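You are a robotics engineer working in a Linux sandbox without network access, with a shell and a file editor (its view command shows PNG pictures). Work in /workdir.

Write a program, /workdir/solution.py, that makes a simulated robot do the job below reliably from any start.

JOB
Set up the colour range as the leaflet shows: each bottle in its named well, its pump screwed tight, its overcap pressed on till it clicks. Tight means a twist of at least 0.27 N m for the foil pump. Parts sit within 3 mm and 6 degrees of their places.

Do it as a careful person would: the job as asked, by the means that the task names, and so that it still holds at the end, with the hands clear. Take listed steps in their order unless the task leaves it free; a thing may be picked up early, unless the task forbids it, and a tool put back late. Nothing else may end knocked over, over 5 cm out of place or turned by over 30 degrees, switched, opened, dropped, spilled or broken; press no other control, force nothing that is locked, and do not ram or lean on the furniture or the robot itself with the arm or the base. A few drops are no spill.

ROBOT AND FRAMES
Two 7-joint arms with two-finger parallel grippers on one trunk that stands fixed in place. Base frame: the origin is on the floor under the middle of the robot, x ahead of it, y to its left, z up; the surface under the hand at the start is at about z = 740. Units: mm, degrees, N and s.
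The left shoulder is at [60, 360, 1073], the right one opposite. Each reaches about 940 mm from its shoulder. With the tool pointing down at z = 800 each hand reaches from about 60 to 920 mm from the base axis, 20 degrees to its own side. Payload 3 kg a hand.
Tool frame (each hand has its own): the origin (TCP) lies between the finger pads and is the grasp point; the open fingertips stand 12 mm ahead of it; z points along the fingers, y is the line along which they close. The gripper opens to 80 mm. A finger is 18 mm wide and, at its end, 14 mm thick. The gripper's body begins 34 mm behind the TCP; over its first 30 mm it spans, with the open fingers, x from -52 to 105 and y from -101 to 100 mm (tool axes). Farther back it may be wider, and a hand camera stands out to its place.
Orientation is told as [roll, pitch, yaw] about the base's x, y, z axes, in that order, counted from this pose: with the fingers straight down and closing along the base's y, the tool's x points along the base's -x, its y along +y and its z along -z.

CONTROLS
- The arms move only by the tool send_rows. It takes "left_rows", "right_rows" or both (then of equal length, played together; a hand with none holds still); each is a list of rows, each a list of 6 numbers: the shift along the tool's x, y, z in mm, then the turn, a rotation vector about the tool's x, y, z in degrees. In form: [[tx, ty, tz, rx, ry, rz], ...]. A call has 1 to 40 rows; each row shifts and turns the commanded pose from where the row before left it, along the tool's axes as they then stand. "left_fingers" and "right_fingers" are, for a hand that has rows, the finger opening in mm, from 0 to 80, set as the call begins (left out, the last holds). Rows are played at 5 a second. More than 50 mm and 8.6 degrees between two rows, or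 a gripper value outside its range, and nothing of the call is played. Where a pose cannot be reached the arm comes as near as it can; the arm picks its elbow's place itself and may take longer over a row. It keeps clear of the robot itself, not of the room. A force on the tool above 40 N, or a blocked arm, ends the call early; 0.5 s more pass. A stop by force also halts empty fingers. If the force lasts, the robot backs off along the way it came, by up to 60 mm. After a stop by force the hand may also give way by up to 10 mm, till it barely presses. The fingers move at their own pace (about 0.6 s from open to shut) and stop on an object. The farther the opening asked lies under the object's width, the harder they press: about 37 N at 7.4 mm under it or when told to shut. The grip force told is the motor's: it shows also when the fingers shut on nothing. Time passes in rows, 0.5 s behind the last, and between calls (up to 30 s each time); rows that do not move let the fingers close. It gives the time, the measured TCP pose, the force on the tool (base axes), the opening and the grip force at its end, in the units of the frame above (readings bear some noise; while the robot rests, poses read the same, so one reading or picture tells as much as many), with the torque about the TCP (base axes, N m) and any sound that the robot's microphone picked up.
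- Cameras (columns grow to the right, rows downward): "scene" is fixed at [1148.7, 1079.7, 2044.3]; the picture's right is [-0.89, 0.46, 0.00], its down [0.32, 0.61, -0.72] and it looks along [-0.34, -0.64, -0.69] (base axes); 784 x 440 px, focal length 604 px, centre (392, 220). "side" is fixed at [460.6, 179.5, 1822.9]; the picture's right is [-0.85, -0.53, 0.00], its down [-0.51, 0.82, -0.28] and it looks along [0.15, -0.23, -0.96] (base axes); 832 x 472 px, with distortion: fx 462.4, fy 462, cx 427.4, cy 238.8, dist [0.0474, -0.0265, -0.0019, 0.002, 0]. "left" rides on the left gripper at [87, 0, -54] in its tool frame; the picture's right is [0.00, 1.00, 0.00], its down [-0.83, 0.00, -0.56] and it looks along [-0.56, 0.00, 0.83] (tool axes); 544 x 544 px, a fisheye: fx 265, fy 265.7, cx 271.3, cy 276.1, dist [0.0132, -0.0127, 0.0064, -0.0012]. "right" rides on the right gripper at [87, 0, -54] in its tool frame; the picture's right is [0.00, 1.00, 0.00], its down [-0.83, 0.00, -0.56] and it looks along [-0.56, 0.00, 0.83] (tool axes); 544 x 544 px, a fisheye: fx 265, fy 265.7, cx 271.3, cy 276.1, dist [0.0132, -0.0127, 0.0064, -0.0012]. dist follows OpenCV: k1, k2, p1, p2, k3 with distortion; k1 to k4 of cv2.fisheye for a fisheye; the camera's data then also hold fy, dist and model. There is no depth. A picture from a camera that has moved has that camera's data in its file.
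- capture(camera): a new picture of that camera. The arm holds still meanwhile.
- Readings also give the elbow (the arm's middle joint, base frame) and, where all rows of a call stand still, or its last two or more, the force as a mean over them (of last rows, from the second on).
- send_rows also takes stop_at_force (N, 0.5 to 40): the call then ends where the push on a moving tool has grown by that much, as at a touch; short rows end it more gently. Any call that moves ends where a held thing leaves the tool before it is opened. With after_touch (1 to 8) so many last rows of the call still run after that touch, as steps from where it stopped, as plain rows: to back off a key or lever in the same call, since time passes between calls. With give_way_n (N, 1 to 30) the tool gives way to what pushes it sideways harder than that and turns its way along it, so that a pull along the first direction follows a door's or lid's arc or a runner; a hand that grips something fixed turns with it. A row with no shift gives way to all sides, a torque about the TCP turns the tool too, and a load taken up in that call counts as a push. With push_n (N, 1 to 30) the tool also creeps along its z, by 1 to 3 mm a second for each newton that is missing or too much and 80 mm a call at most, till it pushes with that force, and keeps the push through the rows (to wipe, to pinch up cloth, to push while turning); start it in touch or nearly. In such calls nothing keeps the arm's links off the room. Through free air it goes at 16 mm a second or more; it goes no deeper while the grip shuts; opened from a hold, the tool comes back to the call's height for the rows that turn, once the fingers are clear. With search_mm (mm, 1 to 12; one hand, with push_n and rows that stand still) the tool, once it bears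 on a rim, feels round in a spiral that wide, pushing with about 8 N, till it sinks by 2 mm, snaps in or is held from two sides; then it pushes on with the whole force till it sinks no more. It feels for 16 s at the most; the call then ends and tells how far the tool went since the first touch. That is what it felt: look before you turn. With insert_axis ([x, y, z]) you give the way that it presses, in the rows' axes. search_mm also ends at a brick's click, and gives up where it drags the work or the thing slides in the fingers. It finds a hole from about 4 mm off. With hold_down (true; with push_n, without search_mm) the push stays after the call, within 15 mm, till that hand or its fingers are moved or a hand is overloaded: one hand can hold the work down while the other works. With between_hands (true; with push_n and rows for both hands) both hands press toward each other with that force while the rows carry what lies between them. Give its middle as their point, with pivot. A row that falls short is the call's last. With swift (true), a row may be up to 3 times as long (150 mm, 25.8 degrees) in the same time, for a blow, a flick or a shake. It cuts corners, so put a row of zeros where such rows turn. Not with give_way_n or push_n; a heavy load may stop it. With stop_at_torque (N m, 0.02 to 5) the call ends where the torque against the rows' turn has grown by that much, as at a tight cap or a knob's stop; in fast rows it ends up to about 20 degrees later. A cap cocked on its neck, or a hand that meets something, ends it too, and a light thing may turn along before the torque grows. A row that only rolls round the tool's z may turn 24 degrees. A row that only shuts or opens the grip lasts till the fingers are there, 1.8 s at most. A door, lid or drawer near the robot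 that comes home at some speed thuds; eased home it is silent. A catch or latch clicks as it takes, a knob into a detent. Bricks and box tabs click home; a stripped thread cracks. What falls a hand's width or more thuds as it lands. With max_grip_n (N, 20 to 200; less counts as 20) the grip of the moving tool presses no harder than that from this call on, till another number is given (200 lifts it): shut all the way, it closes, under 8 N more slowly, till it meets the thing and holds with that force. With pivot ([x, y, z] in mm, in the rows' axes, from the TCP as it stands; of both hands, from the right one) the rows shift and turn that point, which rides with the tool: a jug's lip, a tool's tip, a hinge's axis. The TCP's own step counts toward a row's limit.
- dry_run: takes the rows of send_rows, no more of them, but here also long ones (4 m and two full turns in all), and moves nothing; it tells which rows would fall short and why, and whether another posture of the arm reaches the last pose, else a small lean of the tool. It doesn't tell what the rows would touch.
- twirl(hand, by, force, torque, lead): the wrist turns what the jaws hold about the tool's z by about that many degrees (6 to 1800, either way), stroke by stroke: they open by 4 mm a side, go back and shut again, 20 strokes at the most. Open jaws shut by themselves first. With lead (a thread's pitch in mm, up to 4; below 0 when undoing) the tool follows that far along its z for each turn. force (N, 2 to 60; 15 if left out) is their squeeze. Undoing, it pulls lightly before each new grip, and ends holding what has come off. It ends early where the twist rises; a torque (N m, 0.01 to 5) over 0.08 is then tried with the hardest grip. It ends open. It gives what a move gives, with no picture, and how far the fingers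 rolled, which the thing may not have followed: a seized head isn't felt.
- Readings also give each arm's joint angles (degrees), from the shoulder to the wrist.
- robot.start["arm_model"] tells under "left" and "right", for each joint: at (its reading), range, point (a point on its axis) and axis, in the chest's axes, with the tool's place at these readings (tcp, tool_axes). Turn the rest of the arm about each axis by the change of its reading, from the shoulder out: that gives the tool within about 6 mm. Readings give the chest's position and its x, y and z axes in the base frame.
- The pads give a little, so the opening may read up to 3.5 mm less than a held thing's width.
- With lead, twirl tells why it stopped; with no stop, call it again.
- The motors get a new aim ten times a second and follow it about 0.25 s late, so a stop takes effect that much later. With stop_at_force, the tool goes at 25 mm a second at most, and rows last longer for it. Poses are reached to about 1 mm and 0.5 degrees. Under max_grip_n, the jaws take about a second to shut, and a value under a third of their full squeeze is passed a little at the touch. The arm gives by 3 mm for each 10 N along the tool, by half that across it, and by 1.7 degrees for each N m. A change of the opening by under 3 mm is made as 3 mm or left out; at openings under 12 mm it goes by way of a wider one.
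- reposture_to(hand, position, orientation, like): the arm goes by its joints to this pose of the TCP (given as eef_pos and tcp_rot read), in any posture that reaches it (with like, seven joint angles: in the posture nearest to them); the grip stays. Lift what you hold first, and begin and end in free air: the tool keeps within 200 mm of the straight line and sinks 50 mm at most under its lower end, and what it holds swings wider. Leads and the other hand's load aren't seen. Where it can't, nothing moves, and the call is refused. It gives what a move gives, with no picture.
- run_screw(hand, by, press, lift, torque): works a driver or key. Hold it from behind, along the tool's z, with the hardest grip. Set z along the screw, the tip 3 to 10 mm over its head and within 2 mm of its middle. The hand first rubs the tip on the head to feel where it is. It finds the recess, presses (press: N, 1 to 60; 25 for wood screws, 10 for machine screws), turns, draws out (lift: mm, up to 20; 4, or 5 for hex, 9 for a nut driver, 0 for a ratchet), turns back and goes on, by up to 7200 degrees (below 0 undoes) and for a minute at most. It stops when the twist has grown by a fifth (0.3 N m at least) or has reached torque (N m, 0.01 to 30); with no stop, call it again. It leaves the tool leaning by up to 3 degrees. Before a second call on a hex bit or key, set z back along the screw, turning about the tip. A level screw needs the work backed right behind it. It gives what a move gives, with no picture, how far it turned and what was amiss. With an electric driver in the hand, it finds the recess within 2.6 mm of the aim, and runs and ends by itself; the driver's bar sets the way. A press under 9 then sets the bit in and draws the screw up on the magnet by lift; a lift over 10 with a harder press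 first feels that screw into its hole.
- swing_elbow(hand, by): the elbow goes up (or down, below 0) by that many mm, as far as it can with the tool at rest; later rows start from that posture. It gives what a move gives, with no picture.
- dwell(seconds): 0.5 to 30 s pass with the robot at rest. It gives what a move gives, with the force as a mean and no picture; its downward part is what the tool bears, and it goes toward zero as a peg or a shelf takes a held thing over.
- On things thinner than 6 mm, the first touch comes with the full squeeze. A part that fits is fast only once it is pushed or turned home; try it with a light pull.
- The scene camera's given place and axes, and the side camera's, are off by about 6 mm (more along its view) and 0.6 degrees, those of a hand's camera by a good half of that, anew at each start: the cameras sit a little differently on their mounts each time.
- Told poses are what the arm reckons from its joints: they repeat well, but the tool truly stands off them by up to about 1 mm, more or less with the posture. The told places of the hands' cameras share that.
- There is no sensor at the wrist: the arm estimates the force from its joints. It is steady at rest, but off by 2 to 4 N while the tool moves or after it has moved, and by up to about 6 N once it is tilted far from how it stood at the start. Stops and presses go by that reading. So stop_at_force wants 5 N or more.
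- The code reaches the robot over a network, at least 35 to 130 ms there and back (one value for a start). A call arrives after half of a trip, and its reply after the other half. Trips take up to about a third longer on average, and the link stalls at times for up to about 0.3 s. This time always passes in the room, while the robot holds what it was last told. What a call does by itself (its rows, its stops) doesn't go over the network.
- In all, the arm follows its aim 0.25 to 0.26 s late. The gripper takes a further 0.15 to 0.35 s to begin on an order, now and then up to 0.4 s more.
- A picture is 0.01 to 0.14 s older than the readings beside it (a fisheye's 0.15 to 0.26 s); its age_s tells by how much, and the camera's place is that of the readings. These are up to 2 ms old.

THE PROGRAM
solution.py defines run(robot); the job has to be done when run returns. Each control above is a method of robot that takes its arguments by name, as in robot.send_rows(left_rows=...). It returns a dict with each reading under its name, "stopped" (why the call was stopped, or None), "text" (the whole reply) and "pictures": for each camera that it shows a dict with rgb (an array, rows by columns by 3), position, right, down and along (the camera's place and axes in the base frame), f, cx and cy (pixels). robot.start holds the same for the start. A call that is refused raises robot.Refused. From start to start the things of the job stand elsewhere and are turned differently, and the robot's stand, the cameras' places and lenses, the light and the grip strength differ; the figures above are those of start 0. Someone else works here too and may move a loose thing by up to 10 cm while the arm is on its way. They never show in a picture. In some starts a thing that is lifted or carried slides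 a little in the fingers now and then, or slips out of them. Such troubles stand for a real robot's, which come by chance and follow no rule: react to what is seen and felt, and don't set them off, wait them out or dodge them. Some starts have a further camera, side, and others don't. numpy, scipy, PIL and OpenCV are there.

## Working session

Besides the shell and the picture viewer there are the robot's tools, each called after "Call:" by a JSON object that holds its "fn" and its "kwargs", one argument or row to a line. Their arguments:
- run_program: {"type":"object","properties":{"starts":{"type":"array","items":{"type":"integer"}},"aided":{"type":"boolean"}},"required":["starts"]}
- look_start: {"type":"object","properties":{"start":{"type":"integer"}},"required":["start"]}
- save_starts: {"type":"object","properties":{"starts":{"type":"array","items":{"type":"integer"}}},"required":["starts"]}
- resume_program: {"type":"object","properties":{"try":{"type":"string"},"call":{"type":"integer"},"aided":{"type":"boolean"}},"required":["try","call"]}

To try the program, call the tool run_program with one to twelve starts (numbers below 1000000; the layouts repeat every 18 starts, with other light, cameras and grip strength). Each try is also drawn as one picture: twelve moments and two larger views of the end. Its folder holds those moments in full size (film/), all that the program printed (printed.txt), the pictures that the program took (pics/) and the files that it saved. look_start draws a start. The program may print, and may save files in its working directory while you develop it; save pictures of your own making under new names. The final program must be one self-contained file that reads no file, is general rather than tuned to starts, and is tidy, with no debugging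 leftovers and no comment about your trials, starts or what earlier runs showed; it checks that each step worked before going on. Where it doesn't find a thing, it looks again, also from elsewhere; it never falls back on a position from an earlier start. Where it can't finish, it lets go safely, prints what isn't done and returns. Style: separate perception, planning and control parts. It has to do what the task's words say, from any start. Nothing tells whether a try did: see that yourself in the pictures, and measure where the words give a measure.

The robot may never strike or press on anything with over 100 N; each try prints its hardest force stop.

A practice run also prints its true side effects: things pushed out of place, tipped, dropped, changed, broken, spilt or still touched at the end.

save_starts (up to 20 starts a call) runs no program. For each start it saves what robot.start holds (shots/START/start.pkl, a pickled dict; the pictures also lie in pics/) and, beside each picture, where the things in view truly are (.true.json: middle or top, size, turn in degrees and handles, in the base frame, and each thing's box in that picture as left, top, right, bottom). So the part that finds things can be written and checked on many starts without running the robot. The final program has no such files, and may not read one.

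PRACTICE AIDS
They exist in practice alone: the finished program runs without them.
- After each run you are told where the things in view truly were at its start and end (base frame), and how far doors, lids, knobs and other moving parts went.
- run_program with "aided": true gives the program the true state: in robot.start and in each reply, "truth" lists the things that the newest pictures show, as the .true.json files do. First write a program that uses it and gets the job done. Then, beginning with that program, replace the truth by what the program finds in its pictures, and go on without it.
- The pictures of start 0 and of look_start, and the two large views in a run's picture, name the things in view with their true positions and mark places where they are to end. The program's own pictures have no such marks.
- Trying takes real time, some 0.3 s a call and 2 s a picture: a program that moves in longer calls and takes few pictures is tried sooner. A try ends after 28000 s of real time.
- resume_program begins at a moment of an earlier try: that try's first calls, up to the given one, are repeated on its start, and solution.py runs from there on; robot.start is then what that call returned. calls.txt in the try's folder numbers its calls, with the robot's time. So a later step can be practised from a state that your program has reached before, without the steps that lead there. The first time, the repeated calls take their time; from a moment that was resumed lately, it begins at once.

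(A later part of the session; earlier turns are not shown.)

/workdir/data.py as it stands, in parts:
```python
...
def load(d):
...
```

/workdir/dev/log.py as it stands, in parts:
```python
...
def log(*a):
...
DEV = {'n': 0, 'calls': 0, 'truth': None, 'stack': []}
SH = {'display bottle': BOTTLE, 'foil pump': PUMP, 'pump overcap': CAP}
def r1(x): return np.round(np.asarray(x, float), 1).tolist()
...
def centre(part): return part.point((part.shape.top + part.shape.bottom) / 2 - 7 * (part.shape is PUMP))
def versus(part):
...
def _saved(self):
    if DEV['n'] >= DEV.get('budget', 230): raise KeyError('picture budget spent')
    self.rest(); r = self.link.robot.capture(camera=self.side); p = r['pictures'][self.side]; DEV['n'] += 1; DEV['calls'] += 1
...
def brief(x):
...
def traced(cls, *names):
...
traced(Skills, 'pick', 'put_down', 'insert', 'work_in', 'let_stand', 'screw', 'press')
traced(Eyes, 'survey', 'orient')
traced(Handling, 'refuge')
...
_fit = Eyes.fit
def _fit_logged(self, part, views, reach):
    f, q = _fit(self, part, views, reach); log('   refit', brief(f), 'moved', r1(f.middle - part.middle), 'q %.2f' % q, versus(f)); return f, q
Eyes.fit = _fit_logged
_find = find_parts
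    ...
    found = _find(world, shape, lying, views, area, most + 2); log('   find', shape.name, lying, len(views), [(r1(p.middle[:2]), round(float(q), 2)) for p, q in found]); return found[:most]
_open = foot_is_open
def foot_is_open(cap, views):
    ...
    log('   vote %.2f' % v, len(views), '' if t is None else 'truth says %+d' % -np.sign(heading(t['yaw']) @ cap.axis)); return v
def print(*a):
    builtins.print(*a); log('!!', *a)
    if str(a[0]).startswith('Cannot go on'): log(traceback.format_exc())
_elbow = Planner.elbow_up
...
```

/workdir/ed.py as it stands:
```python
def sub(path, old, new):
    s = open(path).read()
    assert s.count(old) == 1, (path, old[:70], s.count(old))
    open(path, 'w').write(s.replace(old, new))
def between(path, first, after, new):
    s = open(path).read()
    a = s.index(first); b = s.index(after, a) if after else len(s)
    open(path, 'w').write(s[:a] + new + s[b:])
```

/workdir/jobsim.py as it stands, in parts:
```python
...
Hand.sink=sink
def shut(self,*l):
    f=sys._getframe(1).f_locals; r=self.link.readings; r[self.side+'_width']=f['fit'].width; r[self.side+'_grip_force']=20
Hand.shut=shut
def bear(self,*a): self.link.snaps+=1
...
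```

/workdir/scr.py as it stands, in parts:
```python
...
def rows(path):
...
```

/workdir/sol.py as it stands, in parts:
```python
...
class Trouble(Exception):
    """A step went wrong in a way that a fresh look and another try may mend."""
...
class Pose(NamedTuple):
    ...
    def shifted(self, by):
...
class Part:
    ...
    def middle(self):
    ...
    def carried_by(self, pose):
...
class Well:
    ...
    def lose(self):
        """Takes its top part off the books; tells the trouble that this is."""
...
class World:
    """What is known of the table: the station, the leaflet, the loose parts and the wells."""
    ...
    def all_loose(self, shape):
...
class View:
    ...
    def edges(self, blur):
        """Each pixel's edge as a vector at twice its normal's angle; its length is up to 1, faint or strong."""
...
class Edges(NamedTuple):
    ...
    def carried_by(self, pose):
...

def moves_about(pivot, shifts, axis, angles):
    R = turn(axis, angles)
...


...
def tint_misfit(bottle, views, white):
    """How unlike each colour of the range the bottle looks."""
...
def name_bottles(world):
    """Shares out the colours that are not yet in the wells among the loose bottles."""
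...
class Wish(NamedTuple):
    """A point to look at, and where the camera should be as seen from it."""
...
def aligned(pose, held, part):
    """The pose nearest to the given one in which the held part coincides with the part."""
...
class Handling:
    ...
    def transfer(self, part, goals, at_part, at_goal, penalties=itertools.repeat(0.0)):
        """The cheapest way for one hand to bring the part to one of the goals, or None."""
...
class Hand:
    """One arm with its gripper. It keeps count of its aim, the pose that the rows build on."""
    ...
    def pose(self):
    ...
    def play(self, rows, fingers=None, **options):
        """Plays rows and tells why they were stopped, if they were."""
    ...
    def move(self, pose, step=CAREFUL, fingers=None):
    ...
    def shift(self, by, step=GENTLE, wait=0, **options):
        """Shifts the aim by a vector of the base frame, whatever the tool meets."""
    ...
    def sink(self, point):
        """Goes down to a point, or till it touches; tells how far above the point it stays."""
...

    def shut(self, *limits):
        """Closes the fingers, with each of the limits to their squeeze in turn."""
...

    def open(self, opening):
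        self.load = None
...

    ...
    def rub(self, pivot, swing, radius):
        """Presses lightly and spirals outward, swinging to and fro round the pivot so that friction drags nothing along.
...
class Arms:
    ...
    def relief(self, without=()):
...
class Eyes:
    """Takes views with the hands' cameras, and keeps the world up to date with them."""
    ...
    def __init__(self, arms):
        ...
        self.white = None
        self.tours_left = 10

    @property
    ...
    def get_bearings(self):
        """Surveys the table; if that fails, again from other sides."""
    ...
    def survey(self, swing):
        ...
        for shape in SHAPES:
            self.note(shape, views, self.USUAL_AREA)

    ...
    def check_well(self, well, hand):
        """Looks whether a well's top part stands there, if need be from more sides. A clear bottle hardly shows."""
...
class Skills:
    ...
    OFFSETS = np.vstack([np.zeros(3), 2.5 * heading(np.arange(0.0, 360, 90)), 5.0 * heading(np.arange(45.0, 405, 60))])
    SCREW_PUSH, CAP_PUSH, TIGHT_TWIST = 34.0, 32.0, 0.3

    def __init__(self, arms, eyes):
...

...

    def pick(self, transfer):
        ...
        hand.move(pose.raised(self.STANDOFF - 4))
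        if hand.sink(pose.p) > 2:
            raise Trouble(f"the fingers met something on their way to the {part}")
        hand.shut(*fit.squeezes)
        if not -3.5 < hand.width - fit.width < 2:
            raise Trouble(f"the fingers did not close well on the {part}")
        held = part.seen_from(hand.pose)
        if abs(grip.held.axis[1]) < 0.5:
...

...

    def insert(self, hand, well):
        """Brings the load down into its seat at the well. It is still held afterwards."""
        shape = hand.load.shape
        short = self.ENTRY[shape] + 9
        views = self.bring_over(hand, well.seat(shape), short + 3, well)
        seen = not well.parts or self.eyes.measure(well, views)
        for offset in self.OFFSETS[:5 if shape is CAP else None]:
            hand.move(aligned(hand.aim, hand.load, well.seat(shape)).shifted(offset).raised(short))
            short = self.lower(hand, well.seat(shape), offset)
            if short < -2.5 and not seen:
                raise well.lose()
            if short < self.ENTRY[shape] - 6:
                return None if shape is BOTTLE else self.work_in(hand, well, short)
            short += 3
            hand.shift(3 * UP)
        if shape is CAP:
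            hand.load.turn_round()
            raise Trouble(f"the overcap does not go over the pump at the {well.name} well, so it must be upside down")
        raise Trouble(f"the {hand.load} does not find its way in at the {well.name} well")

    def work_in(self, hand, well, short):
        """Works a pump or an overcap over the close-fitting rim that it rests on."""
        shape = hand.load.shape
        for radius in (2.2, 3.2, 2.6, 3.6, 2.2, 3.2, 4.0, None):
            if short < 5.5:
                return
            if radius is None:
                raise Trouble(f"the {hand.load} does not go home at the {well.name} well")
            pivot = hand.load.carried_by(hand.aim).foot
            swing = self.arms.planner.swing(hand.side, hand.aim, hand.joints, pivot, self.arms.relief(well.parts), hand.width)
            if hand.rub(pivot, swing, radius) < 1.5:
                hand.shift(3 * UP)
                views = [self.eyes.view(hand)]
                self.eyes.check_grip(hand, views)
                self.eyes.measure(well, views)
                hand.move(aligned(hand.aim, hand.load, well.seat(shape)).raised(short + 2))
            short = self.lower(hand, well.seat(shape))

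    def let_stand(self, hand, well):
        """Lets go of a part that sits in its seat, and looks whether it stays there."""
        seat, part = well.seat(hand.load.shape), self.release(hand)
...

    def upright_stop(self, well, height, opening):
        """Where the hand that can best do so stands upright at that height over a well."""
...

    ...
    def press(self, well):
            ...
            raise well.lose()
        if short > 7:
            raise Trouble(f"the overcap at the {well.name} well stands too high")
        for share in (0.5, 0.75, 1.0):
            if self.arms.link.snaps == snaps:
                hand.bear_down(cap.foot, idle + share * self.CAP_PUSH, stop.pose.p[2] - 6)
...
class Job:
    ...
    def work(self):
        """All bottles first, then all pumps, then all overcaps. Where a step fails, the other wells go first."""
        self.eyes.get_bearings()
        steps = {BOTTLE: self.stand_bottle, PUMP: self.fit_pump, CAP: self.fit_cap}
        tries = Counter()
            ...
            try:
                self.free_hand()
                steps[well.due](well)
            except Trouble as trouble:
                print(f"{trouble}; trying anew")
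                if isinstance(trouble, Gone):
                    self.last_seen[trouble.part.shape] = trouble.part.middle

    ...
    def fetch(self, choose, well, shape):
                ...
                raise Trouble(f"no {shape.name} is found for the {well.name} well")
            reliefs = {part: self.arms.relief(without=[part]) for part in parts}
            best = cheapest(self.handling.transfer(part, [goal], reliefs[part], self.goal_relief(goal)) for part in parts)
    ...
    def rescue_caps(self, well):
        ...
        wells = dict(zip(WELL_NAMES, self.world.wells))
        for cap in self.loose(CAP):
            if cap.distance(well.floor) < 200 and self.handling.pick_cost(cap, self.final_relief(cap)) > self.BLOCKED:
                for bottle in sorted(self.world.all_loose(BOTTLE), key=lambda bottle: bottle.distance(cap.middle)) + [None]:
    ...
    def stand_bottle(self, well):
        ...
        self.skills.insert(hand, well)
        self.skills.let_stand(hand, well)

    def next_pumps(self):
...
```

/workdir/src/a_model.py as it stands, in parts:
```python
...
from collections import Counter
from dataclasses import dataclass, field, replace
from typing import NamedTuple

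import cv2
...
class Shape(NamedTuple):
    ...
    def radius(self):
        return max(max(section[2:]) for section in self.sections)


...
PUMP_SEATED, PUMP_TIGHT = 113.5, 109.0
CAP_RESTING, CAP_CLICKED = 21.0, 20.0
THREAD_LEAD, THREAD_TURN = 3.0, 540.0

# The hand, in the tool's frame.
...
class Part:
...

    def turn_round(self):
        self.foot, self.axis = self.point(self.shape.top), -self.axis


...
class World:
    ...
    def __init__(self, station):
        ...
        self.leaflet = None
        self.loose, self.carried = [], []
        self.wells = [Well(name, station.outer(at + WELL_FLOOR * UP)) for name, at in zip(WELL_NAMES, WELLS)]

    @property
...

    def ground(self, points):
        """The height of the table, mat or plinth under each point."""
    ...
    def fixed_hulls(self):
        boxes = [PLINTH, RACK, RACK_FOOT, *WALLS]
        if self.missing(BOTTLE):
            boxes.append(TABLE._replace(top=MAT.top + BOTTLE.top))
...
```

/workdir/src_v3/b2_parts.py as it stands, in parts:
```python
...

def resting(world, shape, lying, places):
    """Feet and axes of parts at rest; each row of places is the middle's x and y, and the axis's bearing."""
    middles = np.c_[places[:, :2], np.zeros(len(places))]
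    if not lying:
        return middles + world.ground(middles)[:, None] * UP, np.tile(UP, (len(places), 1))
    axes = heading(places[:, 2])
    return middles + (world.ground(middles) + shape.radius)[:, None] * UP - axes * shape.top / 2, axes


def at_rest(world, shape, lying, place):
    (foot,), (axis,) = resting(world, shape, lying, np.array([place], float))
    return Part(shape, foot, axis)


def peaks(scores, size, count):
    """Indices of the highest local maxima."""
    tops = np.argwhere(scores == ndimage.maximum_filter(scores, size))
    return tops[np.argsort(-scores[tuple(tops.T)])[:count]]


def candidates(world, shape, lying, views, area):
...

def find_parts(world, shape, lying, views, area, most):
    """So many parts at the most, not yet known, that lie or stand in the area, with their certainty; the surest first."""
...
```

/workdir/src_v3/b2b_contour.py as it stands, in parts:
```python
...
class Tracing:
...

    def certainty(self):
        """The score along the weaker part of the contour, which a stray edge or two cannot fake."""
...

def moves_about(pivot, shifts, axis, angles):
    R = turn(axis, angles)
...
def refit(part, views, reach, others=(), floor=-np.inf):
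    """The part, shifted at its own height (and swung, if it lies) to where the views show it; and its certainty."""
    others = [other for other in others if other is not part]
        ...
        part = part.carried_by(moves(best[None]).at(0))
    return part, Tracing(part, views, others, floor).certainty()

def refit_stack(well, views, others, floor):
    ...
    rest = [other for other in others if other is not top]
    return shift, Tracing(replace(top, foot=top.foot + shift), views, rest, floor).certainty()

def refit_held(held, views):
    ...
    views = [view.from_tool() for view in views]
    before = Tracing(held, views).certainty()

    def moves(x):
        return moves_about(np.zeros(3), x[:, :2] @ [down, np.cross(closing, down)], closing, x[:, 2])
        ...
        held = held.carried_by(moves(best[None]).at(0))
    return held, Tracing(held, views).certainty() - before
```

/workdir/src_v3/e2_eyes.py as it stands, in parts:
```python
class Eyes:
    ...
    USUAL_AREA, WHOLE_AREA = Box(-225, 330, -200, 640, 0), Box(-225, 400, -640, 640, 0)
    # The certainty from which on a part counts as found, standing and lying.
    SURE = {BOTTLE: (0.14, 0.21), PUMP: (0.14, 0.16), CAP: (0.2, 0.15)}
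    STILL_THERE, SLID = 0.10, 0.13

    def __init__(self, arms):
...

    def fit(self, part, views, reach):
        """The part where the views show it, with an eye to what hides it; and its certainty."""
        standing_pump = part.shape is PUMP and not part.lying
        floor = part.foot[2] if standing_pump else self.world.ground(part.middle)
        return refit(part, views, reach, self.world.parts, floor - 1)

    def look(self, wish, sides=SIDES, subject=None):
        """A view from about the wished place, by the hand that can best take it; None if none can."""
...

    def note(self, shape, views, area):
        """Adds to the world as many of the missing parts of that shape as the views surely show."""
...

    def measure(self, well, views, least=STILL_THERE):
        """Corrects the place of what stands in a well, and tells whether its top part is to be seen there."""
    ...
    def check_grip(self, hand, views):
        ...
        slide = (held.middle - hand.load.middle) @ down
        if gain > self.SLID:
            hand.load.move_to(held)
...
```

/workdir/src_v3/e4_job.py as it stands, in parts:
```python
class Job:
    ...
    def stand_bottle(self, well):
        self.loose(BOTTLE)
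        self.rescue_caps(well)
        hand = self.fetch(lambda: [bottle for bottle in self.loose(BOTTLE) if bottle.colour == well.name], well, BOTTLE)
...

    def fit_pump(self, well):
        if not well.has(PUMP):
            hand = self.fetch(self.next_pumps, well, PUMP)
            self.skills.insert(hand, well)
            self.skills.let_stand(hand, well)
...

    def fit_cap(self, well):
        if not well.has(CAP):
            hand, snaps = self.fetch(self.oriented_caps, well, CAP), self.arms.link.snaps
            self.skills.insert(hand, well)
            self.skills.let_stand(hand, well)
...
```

```bash
cd /workdir; python - <<'E'
from ed import *
# ---- model
sub('src/a_model.py',"from dataclasses import dataclass, field, replace\n","from dataclasses import dataclass, field, replace\nfrom functools import cached_property\n")
sub('src/a_model.py','''        return max(max(section[2:]) for section in self.sections)
''','''        return self.widest[2]

    @property
    def widest(self):
        return max(self.sections, key=lambda section: section[2] + section[3])
''')
sub('src/a_model.py','''CAP_RESTING, CAP_CLICKED = 21.0, 20.0
''','''CAP_RESTING, CAP_CLICKED = 21.0, 20.0
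RIM_CATCH = 10.0    # how much higher a pump or an overcap stands when it is caught on the rim that it should go over
''')
sub('src/a_model.py','''    def turn_round(self):
        self.foot, self.axis = self.point(self.shape.top), -self.axis
''','''    def turned_round(self):
        return replace(self, foot=self.point(self.shape.top), axis=-self.axis)

    def raised(self, by):
        return replace(self, foot=self.foot + by * UP)
''')
sub('src/a_model.py','''        self.loose, self.carried = [], []
''','''        self.loose, self.carried = [], []
        self.searched = False   # whether there is nowhere left to look for what is missing
''')
sub('src/a_model.py','''    def ground(self, points):''','''    def waiting_for(self, shape):
        """The wells in which a part of that shape is the next to go."""
        return [well for well in self.wells if well.due is shape and not well.has(shape)]

    def perches(self, shape):
        """Where a part of that shape can be other than on the ground: in the rack, in a seat, or caught just over one."""
        seats = [well.seat(shape) for well in self.waiting_for(shape)]
        return seats + [seat.raised(RIM_CATCH) for seat in seats if shape is not BOTTLE] + \\
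            [Part(PUMP, slot) for slot in self.free_slots() if shape is PUMP]

    def add(self, part):
        """Books a part that was found. A pump or an overcap that has fallen into its seat stays there."""
        for well in self.waiting_for(part.shape):
            if part.shape is not BOTTLE and np.linalg.norm(part.foot - well.seat(part.shape).foot) < RIM_CATCH / 2:
                return well.parts.append(well.seat(part.shape))
        self.loose.append(part)

    def forget(self, part):
        """Takes a loose part off the books; tells the trouble that this is."""
        self.loose.remove(part)
        return Gone(part)

    def ground(self, points):''')
sub('src/a_model.py','''        boxes = [PLINTH, RACK, RACK_FOOT, *WALLS]
        if self.missing(BOTTLE):''','''        """What stands fixed; and, while a bottle is still to be found, all the room in which it may stand."""
        boxes = [PLINTH, RACK, RACK_FOOT, *WALLS]
        if self.missing(BOTTLE) and not self.searched:''')
# ---- resting
between('src/b2_parts.py','def resting','def at_rest','''def resting(world, shape, lying, places):
    """Feet and axes of parts at rest; each row of places is the middle's x and y, and the axis's bearing.

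    A lying part bridges the ground's steps: it bears on one point before its point of balance and on one behind it.
    """
    middles = np.c_[places[:, :2], np.zeros(len(places))]
    if not lying:
        return middles + world.ground(middles)[:, None] * UP, np.tile(UP, (len(places), 1))
    axes, balance = heading(places[:, 2]), np.mean(shape.widest[:2])
    along, radius = np.vstack([np.linspace((a + 2, ra), (b - 2, rb), 2 + 4 * (b - a > 50)) for a, b, ra, rb in shape.sections]).T
    heights = world.ground(middles[:, None] + (along[:, None] - shape.top / 2) * axes[:, None]) + radius
    rear, front = np.nonzero((along[:, None] < balance) & (along > balance))
    slopes = (heights[:, front] - heights[:, rear]) / (along[front] - along[rear])
    levels = heights[:, rear] + slopes * (balance - along[rear])
    slope, level = (values[np.arange(len(places)), levels.argmax(1), None] for values in (slopes, levels))
    tilted = unit(axes + slope * UP)
    return middles + (balance - shape.top / 2) * axes + level * UP - balance * tilted, tilted


''')
between('src/b2_parts.py','def find_parts',None,'''def find_parts(world, shape, lying, views, area):
    """The tracings of parts, not yet known, that the views suggest to lie or to stand in the area."""
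    def score(places):
        return evidence(shape, *resting(world, shape, lying, places), views, 9, SOFT)

    places = [climb(score, place, [5, 5, (25 if shape is CAP else 7) * lying], 3)[0]
              for place in candidates(world, shape, lying, views, area)]
    found = [refit(at_rest(world, shape, lying, place), views, 3.0, world.parts) for place in places]
    return [tracing for tracing in found if not any(map(tracing.part.overlaps, world.parts))]
''')
# ---- tracing
between('src/b2b_contour.py','    def certainty(self):','def moves_about','''    def _weaker(self, chosen):
        """The mean support along the weaker part of the chosen edges."""
        support = self._supports(Pose(np.zeros((1, 3)), np.eye(3)[None]), MEDIUM)[0]
        support, weights = support[np.r_[True, chosen]], self.weights[np.r_[True, chosen]]
        weights[0] *= max(0.5, np.mean(np.r_[True, chosen]))
        order = np.argsort(support)
        weaker = order[np.cumsum(weights[order]) - weights[order] < 0.7 * weights.sum()]
        return np.average(support[weaker], weights=weights[weaker])

    @cached_property
    def certainty(self):
        """How well the views bear out a part that is known, from about 0 to 1; a stray edge or two cannot fake it."""
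        return self._weaker(np.ones(len(self.weights) - 1, bool))

    @cached_property
    def proof(self):
        """The same for a part that is sought: its sides and its ends both have to show."""
        tangents = np.vstack([np.zeros((0, 3))] + [trace[2] for trace in self.traces])
        sides = np.abs(tangents @ self.part.axis) > 0.9
        return math.sqrt(max(self._weaker(sides), 0) * max(self._weaker(~sides), 0))


''')
sub('src/b2b_contour.py','''    """The part, shifted at its own height (and swung, if it lies) to where the views show it; and its certainty."""''','''    """The part's tracing once it is shifted at its own height, and swung if it lies, to where the views show it."""''')
sub('src/b2b_contour.py','''    return part, Tracing(part, views, others, floor).certainty()''','''    return Tracing(part, views, others, floor)''')
sub('src/b2b_contour.py','''views, rest, floor).certainty()''','''views, rest, floor).certainty''')
sub('src/b2b_contour.py','''Tracing(held, views).certainty()

''','''Tracing(held, views).certainty

''')
sub('src/b2b_contour.py','''Tracing(held, views).certainty() - before''','''Tracing(held, views).certainty - before''')
# ---- eyes
sub('src/e2_eyes.py','''    # The certainty from which on a part counts as found, standing and lying.
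    SURE = {BOTTLE: (0.14, 0.21), PUMP: (0.14, 0.16), CAP: (0.2, 0.15)}
    STILL_THERE, SLID = 0.10, 0.13
''','''    FAINT, PROVED, PLAIN = 0.03, 0.065, 0.13    # proofs: worth a closer look, enough after it, and enough without it
    STILL_THERE = 0.10                          # the certainty that a known part needs
    SLID, SHIFTED = 0.12, 0.2                   # gains in certainty: for a held part's slide down, and for any other shift
''')
between('src/e2_eyes.py','    def fit(self','    def look(self','''    def fit(self, part, views, reach):
        """The part's tracing where the views show it, with an eye to what hides it."""
        floor = part.foot[2] if part.shape is PUMP and not part.lying else self.world.ground(part.middle)
        return refit(part, views, reach, self.world.parts, floor - 1)

''')
between('src/e2_eyes.py','    def note(self','    def measure(self','''    def sightings(self, shape, views, area):
        """While a part of that shape is missing: what may be one, at each kind of place in turn, the surest first."""
        world = self.world
        for way in {BOTTLE: ("standing", "lying", "perched"), PUMP: ("perched", "lying"), CAP: ("lying", "standing", "perched")}[shape]:
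            if world.missing(shape):
                found = [self.fit(perch, views, 3.0) for perch in world.perches(shape)] if way == "perched" else \\
                    find_parts(world, shape, way == "lying", views, area)
                distinct = []
                for tracing in sorted(found, key=lambda tracing: -tracing.proof):
                    if tracing.proof > self.FAINT and not any(tracing.part.overlaps(other.part) for other in distinct):
                        distinct.append(tracing)
                yield from itertools.takewhile(lambda _: world.missing(shape), distinct[:world.missing(shape) + 2])

    def inspect(self, part):
        """The best tracing of a part in new views from close by: as it is taken to be, or else reversed or at another height."""
        views = self.looks(Wish(part.middle, azimuth, 62, 200) for azimuth in (115.0, 180.0, 245.0))
        ways = [part, part.turned_round()] if part.lying else \\
            [part] + [perch for perch in self.world.perches(part.shape) if perch.overlaps(part)]
        return max((self.fit(way, views, 10.0 if way.lying else 3.0) for way in ways), key=lambda tracing: tracing.proof)

    def note(self, shape, views, area):
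        """Adds the missing parts of a shape that the views show. Where they leave a doubt, it takes a closer look."""
        for tracing in self.sightings(shape, views, area):
            if tracing.proof < self.PLAIN or tracing.part.lying != (shape is CAP):
                tracing = self.inspect(tracing.part)
            if tracing.proof > self.PROVED:
                part = tracing.part
                part.oriented = shape is not CAP
                part.tints = tint_misfit(part, [trace[0] for trace in tracing.traces], self.white) if shape is BOTTLE else None
                self.world.add(part)
        name_bottles(self.world)

    def search_near(self, point):
        """Looks round the place where a part went missing: whether its neighbours are still there, and for what is not."""
        world, station = self.world, self.world.station
        x, y, _ = np.clip(station.inner(point), [-170, -600, 0], [120, 600, 0])
        spot = station.outer([x, y, MAT.top])
        views = self.looks(Wish(spot + 45 * heading(azimuth), azimuth, 68, 300) for azimuth in (90.0, 160.0, 200.0, 270.0))
        for part in [part for part in world.loose if part.distance(spot) < 180]:
            if self.fit(part, views, 3.0).certainty < self.FAINT:
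                world.forget(part)
        for shape in SHAPES:
            self.note(shape, views, Box(x - 240, x + 240, y - 240, y + 240, 0))

    def search(self, shape):
        """Looks all over the table for the missing parts of a shape."""
        views = []
        for swing, side in itertools.product((0, 35), SIDES):
            if self.world.missing(shape) and self.tours_left:
                self.tours_left -= 1
                views += self.tour(side, self.PLINTH_VIEWS[1:4] + self.RACK_VIEWS + self.FAR_VIEWS, swing)
                self.note(shape, views, self.WHOLE_AREA)
        self.world.searched = not self.tours_left

    def confirm(self, part, views, reach=6.0):
        """Corrects a loose part's place by the views. If it is not there, it counts as missing."""
        tracing = self.fit(part, views, reach)
        if tracing.certainty < self.STILL_THERE:
            raise self.world.forget(part)
        # The flatter the sight, the less it tells of how far away the part is.
        level = np.mean([unit(part.middle - view.pose.p) for view in views], 0) * [1, 1, 0]
        part.foot, part.axis = tracing.part.foot - level * (level @ (tracing.part.middle - part.middle)), tracing.part.axis

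''')
between('src/e2_eyes.py','        if gain > self.SLID:',None,'''        if gain > self.SHIFTED:
            hand.load.move_to(held)
        elif gain > self.SLID and slide > 2.5:
            hand.load.foot = hand.load.foot + slide * down

    def orient(self, cap):
        """Looks at a lying overcap from both ends, till it is plain which one is open."""
        views = []
        for swing, elevation in ((0, 70), (22, 66), (-22, 74), (8, 62)):
            views += self.looks((Wish(cap.middle, bearing(cap.axis) + end + swing, elevation, 165) for end in (0, 180)),
                                subject=cap)
            self.confirm(cap, views)
            vote = foot_is_open(cap, views)
            if abs(vote) > 0.12:
                break
        cap.move_to(cap.turned_round() if vote < 0 else cap)
        cap.oriented = True
''')
E
grep -n "turn_round\|oriented\|last_seen" src/*.py dev/log.py
```

```text
src/a_model.py:210:    oriented: bool = False      # of an overcap: whether its foot is known to be the open end
src/c2_grips.py:157:        ways = [(False, 0)] * (part.shape is not PUMP and part.oriented)
src/e2_eyes.py:132:                part.oriented = shape is not CAP
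src/e2_eyes.py:205:        cap.oriented = True
src/e3_skills.py:94:            hand.load.turn_round()
src/e4_job.py:12:        self.last_seen = {}
src/e4_job.py:36:                    self.last_seen[trouble.part.shape] = trouble.part.middle
src/e4_job.py:42:            self.last_seen[hand.load.shape] = self.skills.release(hand).middle
src/e4_job.py:52:        self.eyes.search(shape, self.last_seen.pop(shape, None))
src/e4_job.py:120:    def oriented_caps(self):
src/e4_job.py:122:            if not cap.oriented:
src/e4_job.py:128:            hand, snaps = self.fetch(self.oriented_caps, well, CAP), self.arms.link.snaps
```

```bash
cd /workdir; python - <<'E'
from ed import *
between('src/e2_eyes.py','    def sightings(self','    def inspect(self','''    def guesses(self, shape, views, area):
        """While a part of that shape is missing: tracings of what may be one, for one kind of place after the other."""
        if self.world.missing(shape):
            yield [self.fit(perch, views, 3.0) for perch in self.world.perches(shape)]
        for lying in {BOTTLE: (False, True), PUMP: (True,), CAP: (True, False)}[shape]:
            if self.world.missing(shape):
                yield find_parts(self.world, shape, lying, views, area)

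''')
between('src/e2_eyes.py','    def note(self','    def search_near(self','''    def note(self, shape, views, area, plain=math.inf):
        """Adds the missing parts of a shape that the views show; after a closer look, unless their proof is plain."""
        world = self.world
        for found in self.guesses(shape, views, area):
            for tracing in distinct(found)[:world.missing(shape) + 2]:
                if not world.missing(shape) or tracing.proof < self.FAINT:
                    break
                if tracing.proof < plain or (tracing.part.lying and shape is not CAP):
                    tracing = self.inspect(tracing.part)
                if tracing.proof > self.PROVED:
                    part = tracing.part
                    part.oriented = shape is not CAP or not part.lying
                    part.tints = tint_misfit(part, [trace[0] for trace in tracing.traces], self.white) if shape is BOTTLE else None
                    world.add(part)
        name_bottles(world)

''')
sub('src/e2_eyes.py',"self.note(shape, views, self.USUAL_AREA)","self.note(shape, views, self.USUAL_AREA, self.PLAIN)")
sub('src/e2_eyes.py',"        self.tours_left = 10\n","        self.fruitless = Counter()  # searches for each shape\n")
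between('src/e2_eyes.py','    def search(self','    def confirm(self','''    def search(self, shape):
        """Looks all over the table for the missing parts of a shape, unless that has been in vain twice."""
        views = []
        for swing, side in itertools.product(((0, 35), (-25, 18), ())[self.fruitless[shape]], SIDES):
            if self.world.missing(shape):
                views += self.tour(side, self.PLINTH_VIEWS[1:4] + self.RACK_VIEWS + self.FAR_VIEWS, swing)
                self.note(shape, views, self.WHOLE_AREA)
        self.fruitless[shape] += bool(views and self.world.missing(shape))
        self.world.searched = self.fruitless[BOTTLE] > 1

''')
sub('src/b2b_contour.py','''def moves_about(''','''def distinct(tracings):
    """The tracings, the best proved first, without those that overlap a better one."""
    kept = []
    for tracing in sorted(tracings, key=lambda tracing: -tracing.proof):
        if not any(tracing.part.overlaps(other.part) for other in kept):
            kept.append(tracing)
    return kept


def moves_about(''')
# ---- skills
sub('src/e3_skills.py','''        if hand.sink(pose.p) > 2:
            raise Trouble(f"the fingers met something on their way to the {part}")
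        hand.shut(*fit.squeezes)
        if not -3.5 < hand.width - fit.width < 2:
            raise Trouble(f"the fingers did not close well on the {part}")
''','''        if hand.sink(pose.p) > 2 or not hand.grasp(fit):
            raise self.world.forget(part)
''')
sub('src/e3_skills.py','''            hand.shut(*fit.squeezes)
            if not -3.5 < hand.width - fit.width < 2:
''','''            if not hand.grasp(fit):
''')
between('src/d_control.py','    def shut(self','    def open(self','''    def grasp(self, fit):
        """Closes the fingers, with each of the limits to their squeeze in turn; tells whether they hold what they should."""
        for limit in fit.squeezes:
            self.play([self.STILL] * 4, fingers=0, max_grip_n=limit)
            if not -3.5 < self.width - fit.width < 5:
                return False
        return self.width - fit.width < 2

''')
between('src/e3_skills.py','    def insert(self','    def upright_stop(self','''    def insert(self, hand, well):
        """Brings the load down into its seat at the well, and lets it stand there."""
        shape = hand.load.shape
        short, entered = self.ENTRY[shape] + 9, self.ENTRY[shape] - 6
        views = self.bring_over(hand, well.seat(shape), short + 3, well)
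        seen = not well.parts or self.eyes.measure(well, views)
        for offset in self.OFFSETS[:5 if shape is CAP else None]:
            hand.move(aligned(hand.aim, hand.load, well.seat(shape)).shifted(offset).raised(short))
            short = self.lower(hand, well.seat(shape), offset)
            if short < -2.5 and not seen and not well.tight:
                raise well.lose()
            for radius in self.RUBS:
                if shape is not BOTTLE and self.SEATED < short < entered:
                    short = self.work_in(hand, well, short, radius)
            if short < entered:
                return self.let_stand(hand, well, shape is BOTTLE or short <= self.SEATED)
            short += 3
            hand.shift(3 * UP)
        if shape is CAP:
            hand.load.move_to(hand.load.turned_round())
            raise Trouble(f"the overcap does not go over the pump at the {well.name} well, so it must be upside down")
        raise Trouble(f"the {hand.load} does not find its way in at the {well.name} well")

    def work_in(self, hand, well, short, radius):
        """Works a pump or an overcap over the close-fitting rim that it rests on; tells how far above its seat it stays."""
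        shape, pivot = hand.load.shape, hand.load.carried_by(hand.aim).foot
        swing = self.arms.planner.swing(hand.side, hand.aim, hand.joints, pivot, self.arms.relief(well.parts), hand.width)
        if hand.rub(pivot, swing, radius) < 1.5:
            hand.shift(3 * UP)
            views = [self.eyes.view(hand)]
            self.eyes.check_grip(hand, views)
            self.eyes.measure(well, views)
            hand.move(aligned(hand.aim, hand.load, well.seat(shape)).raised(short + 2))
        return self.lower(hand, well.seat(shape))

    def let_stand(self, hand, well, seated):
        """Lets go of a part at a well, and looks whether it stays in its seat."""
        seat, part = well.seat(hand.load.shape), self.release(hand)
        part.move_to(seat)
        well.parts.append(part)
        self.leave(hand)
        if not seated:
            raise well.lose()
        self.eyes.check_well(well, hand)

''')
sub('src/e3_skills.py','''    SCREW_PUSH, CAP_PUSH, TIGHT_TWIST = 34.0, 32.0, 0.3
''','''    RUBS = (2.2, 3.2, 2.6, 3.6, 2.2, 3.2, 4.0)    # how widely to rub a part on a rim, time after time
    SEATED = 5.5                                  # what stays lower than this over its seat is past the rim
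    SCREW_PUSH, CAP_PUSH, TIGHT_TWIST = 33.0, 32.0, 0.3
''')
sub('src/e3_skills.py','''        if short > 7:
            raise''','''        if short > 7:
            cap = well.parts.pop().raised(short - 3)
            self.world.loose.append(cap.turned_round() if short > self.ENTRY[CAP] - 3 else cap)
            raise''')
# ---- job
sub('src/e4_job.py',"        self.last_seen = {}\n","        self.lost_at = None     # where a part has just gone missing\n")
sub('src/e4_job.py','''                self.free_hand()
                steps[well.due](well)
''','''                self.free_hand()
                if self.lost_at is not None:
                    place, self.lost_at = self.lost_at, None
                    self.eyes.search_near(place)
                steps[well.due](well)
''')
sub('src/e4_job.py',"                    self.last_seen[trouble.part.shape] = trouble.part.middle\n","                    self.lost_at = trouble.part.middle\n")
sub('src/e4_job.py',"            self.last_seen[hand.load.shape] = self.skills.release(hand).middle\n","            self.lost_at = self.skills.release(hand).middle\n")
sub('src/e4_job.py',"self.eyes.search(shape, self.last_seen.pop(shape, None))","self.eyes.search(shape)")
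sub('src/e4_job.py',"        self.eyes.get_bearings()\n","        self.eyes.get_bearings()\n")
sub('src/e4_job.py','''            reliefs = {part''','''            parts = [part for part in parts if not part.lying and part.distance(well.floor) < 8] or parts
            reliefs = {part''')
sub('src/e4_job.py',"        for cap in self.loose(CAP):\n            if cap.distance","        for cap in self.world.all_loose(CAP) if self.eyes.fruitless[CAP] else self.loose(CAP):\n            if cap.distance")
s=open('src/e4_job.py').read(); s=s.replace("            self.skills.let_stand(hand, well)\n","").replace("        self.skills.let_stand(hand, well)\n",""); open('src/e4_job.py','w').write(s)
# ---- dev
sub('dev/log.py',"""    f, q = _fit(self, part, views, reach); log('   refit', brief(f), 'moved', r1(f.middle - part.middle), 'q %.2f' % q, versus(f)); return f, q""",
"""    t = _fit(self, part, views, reach); f = t.part
    if t.proof > 0.02 or DEV['stack'][-1:] != ['note']: log('   refit', brief(f), 'moved', r1(f.middle - part.middle), 'q %.2f proof %.2f' % (t.certainty, t.proof), versus(f))
    return t""")
between('dev/log.py','def find_parts(','_open = foot','''def find_parts(world, shape, lying, views, area):
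    found = _find(world, shape, lying, views, area); log('   find', shape.name, lying, len(views), [(r1(t.part.middle[:2]), round(float(t.proof), 2)) for t in distinct(found)[:world.missing(shape) + 2]]); return found
''')
sub('dev/log.py',"traced(Eyes, 'survey', 'orient')","traced(Eyes, 'survey', 'orient', 'search_near', 'inspect')\n_note = Eyes.note\ndef _noted(self, *a):\n    DEV['stack'].append('note')\n    try: return _note(self, *a)\n    finally: DEV['stack'].pop()\nEyes.note = _noted")
sub('dev/log.py',"DEV.get('budget', 230)","DEV.get('budget', 330)")
sub('dev/log.py',"""def print(*a):
    builtins.print(*a); log('!!', *a)""","""def print(*a):
    builtins.print(*a); log('!!', *a)
    if 'slipped' in str(a[0]) or 'not where' in str(a[0]): DEV['report'] = True""")
open('dev/log.py','a').write('''_near = Eyes.search_near
def _near_logged(self, point):
    try: return _near(self, point)
    finally:
        for t in DEV['truth'] or []:
            if t['name'] in SH and all(np.linalg.norm(centre(p) - t['centre']) > 6 for p in self.world.parts if p.shape is SH[t['name']]):
                log('!! UNFOUND', t['name'], t['centre'], 'local', r1(self.world.station.inner(np.array(t['centre']))), 'tilt', t['tilt'], 'yaw', t['yaw'], t['foot_top_z'])
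Eyes.search_near = _near_logged
_add = World.add
def _add_logged(self, part):
    if 'survey' not in DEV['stack']: log('!! found', brief(part), 'local', r1(self.station.inner(part.middle)), versus(part))
    return _add(self, part)
World.add = _add_logged
''')
open('dev/drop.py','w').write('''

# ---------------- fault injection: lets parts fall on their way, to practise finding them again
DEV['budget'] = 520
_play, _pick_plain = Hand.play, Skills.pick
def _pick_drop(self, transfer):
    rng = DEV.setdefault('rng', np.random.default_rng(int(abs(self.arms.link.robot.start['left_eef_pos'][0]) * 10)))
    done = DEV.setdefault('dropped', Counter()); shape = transfer.part.shape
    DEV['drop'] = None
    if rng.random() < 0.45 and done[shape] < 3:
        DEV['drop'] = int(rng.integers(3, 27)); done[shape] += 1
    return _pick_plain(self, transfer)
Skills.pick = _pick_drop
def _play_drop(self, rows, fingers=None, **options):
    if self.load is not None and DEV.get('drop') is not None and not options:
        k = DEV['drop']
        if k < len(rows):
            DEV['drop'] = None
            if k: _play(self, rows[:k], fingers)
            log('!! INJECT', self.load.shape.name, r1(DEV['job'].world.station.inner(self.load.carried_by(self.pose).middle)))
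            _play(self, rows[k:k + 3] + [self.STILL], self.width + 14)
            raise Trouble('slipped (injected)')
        DEV['drop'] -= len(rows)
    return _play(self, rows, fingers, **options)
Hand.play = _play_drop
''')
s=open('jobsim.py').read()
s=s.replace("""def shut(self,*l):
    f=sys._getframe(1).f_locals; r=self.link.readings; r[self.side+'_width']=f['fit'].width; r[self.side+'_grip_force']=20
Hand.shut=shut""","""def grasp(self,fit):
    r=self.link.readings; r[self.side+'_width']=fit.width; r[self.side+'_grip_force']=20; return True
Hand.grasp=grasp""")
open('jobsim.py','w').write(s)
E
python build.py dev/log.py dev/drop.py; python -m pyflakes sol.py 2>/dev/null | head; python jobsim.py 4 7; sed -n 1,75p src/e4_job.py | sed -n '20,55p'
```

```text
2437 lines
4 b[l 0 0.1] b[l 60 1.9] b[r 0 0.1] b[r 0 0.1] b[r 0 0.3] p[l 0 1.8] p[r 0 2.0] p[r 0 1.9] RP p[r 0 1.8] p[r 0 1.8] o[l -52 2.0] o[l -45 3.6] o*[l 105 4.7] o[r -45 1.9] o*[r 120 5.8] o[r -45 1.7] o*[r 999 6.9] o[r -45 2.3] !!The colour range is set up. rows 2826 calls 405 bad 0 t 39
7 o*[l -75 5.1] b[r 0 0.2] b[l 0 0.2] b[r -15 0.6] b[r 0 0.1] b[l 0 0.6] p[l 0 1.8] p[l 0 2.1] p[r 0 2.9] p[r 0 2.7] RP p[r 0 2.8] o[l -68 1.9] o[l -45 3.7] o*[r -60 4.0] o[r -45 1.6] RP o*[r 90 4.6] o[r -45 1.8] o*[l 999 8.5] o[r -45 1.6] RP !!The colour range is set up. rows 3003 calls 423 bad 0 t 51
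        return Handling(self.arms.planner, self.world)

    def work(self):
        """All bottles first, then all pumps, then all overcaps. Where a step fails, the other wells go first."""
        self.eyes.get_bearings()
        steps = {BOTTLE: self.stand_bottle, PUMP: self.fit_pump, CAP: self.fit_cap}
        tries = Counter()
        while due := [well for well in self.world.wells if well.due and tries[well, well.due] < self.TRIES]:
            well = min(due, key=lambda well: (SHAPES.index(well.due), tries[well, well.due]))
            tries[well, well.due] += 1
            try:
                self.free_hand()
                if self.lost_at is not None:
                    place, self.lost_at = self.lost_at, None
                    self.eyes.search_near(place)
                steps[well.due](well)
            except Trouble as trouble:
                print(f"{trouble}; trying anew")
                if isinstance(trouble, Gone):
                    self.lost_at = trouble.part.middle

    def free_hand(self):
        """After a step that broke off: the hand lets go of what it only grips, and sets down what it carries."""
        hand = self.arms.hands[self.arms.active]
        if hand.load is not None and not hand.squeezing:
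            self.lost_at = self.skills.release(hand).middle
        hand.ease()
        if hand.load is not None:
            self.arms.rise(hand)
            self.skills.put_down(hand, self.handling.refuge(hand.side, hand.load, hand.pose, hand.joints, self.arms.relief()))
        elif hand.squeezing:
            hand.open(hand.width + 12)

    def loose(self, shape):
        """The loose parts of a shape, after a search for those that are missing."""
        self.eyes.search(shape)
```

```bash
cd /workdir; python - <<'E'
from ed import *
sub('src/e4_job.py','''    def fit_pump(self, well):
        if not well.has(PUMP):
''','''    def fit_pump(self, well):
        self.eyes.search(PUMP)
        if not well.has(PUMP):
''')
sub('src/e4_job.py','''    def fit_cap(self, well):
        if not well.has(CAP):
''','''    def fit_cap(self, well):
        self.eyes.search(CAP)
        if not well.has(CAP):
''')
sub('src/e4_job.py',"        self.loose(BOTTLE)\n        self.rescue","        self.eyes.search(BOTTLE)\n        self.rescue")
E
python build.py dev/log.py dev/drop.py
```

```text
2439 lines
```

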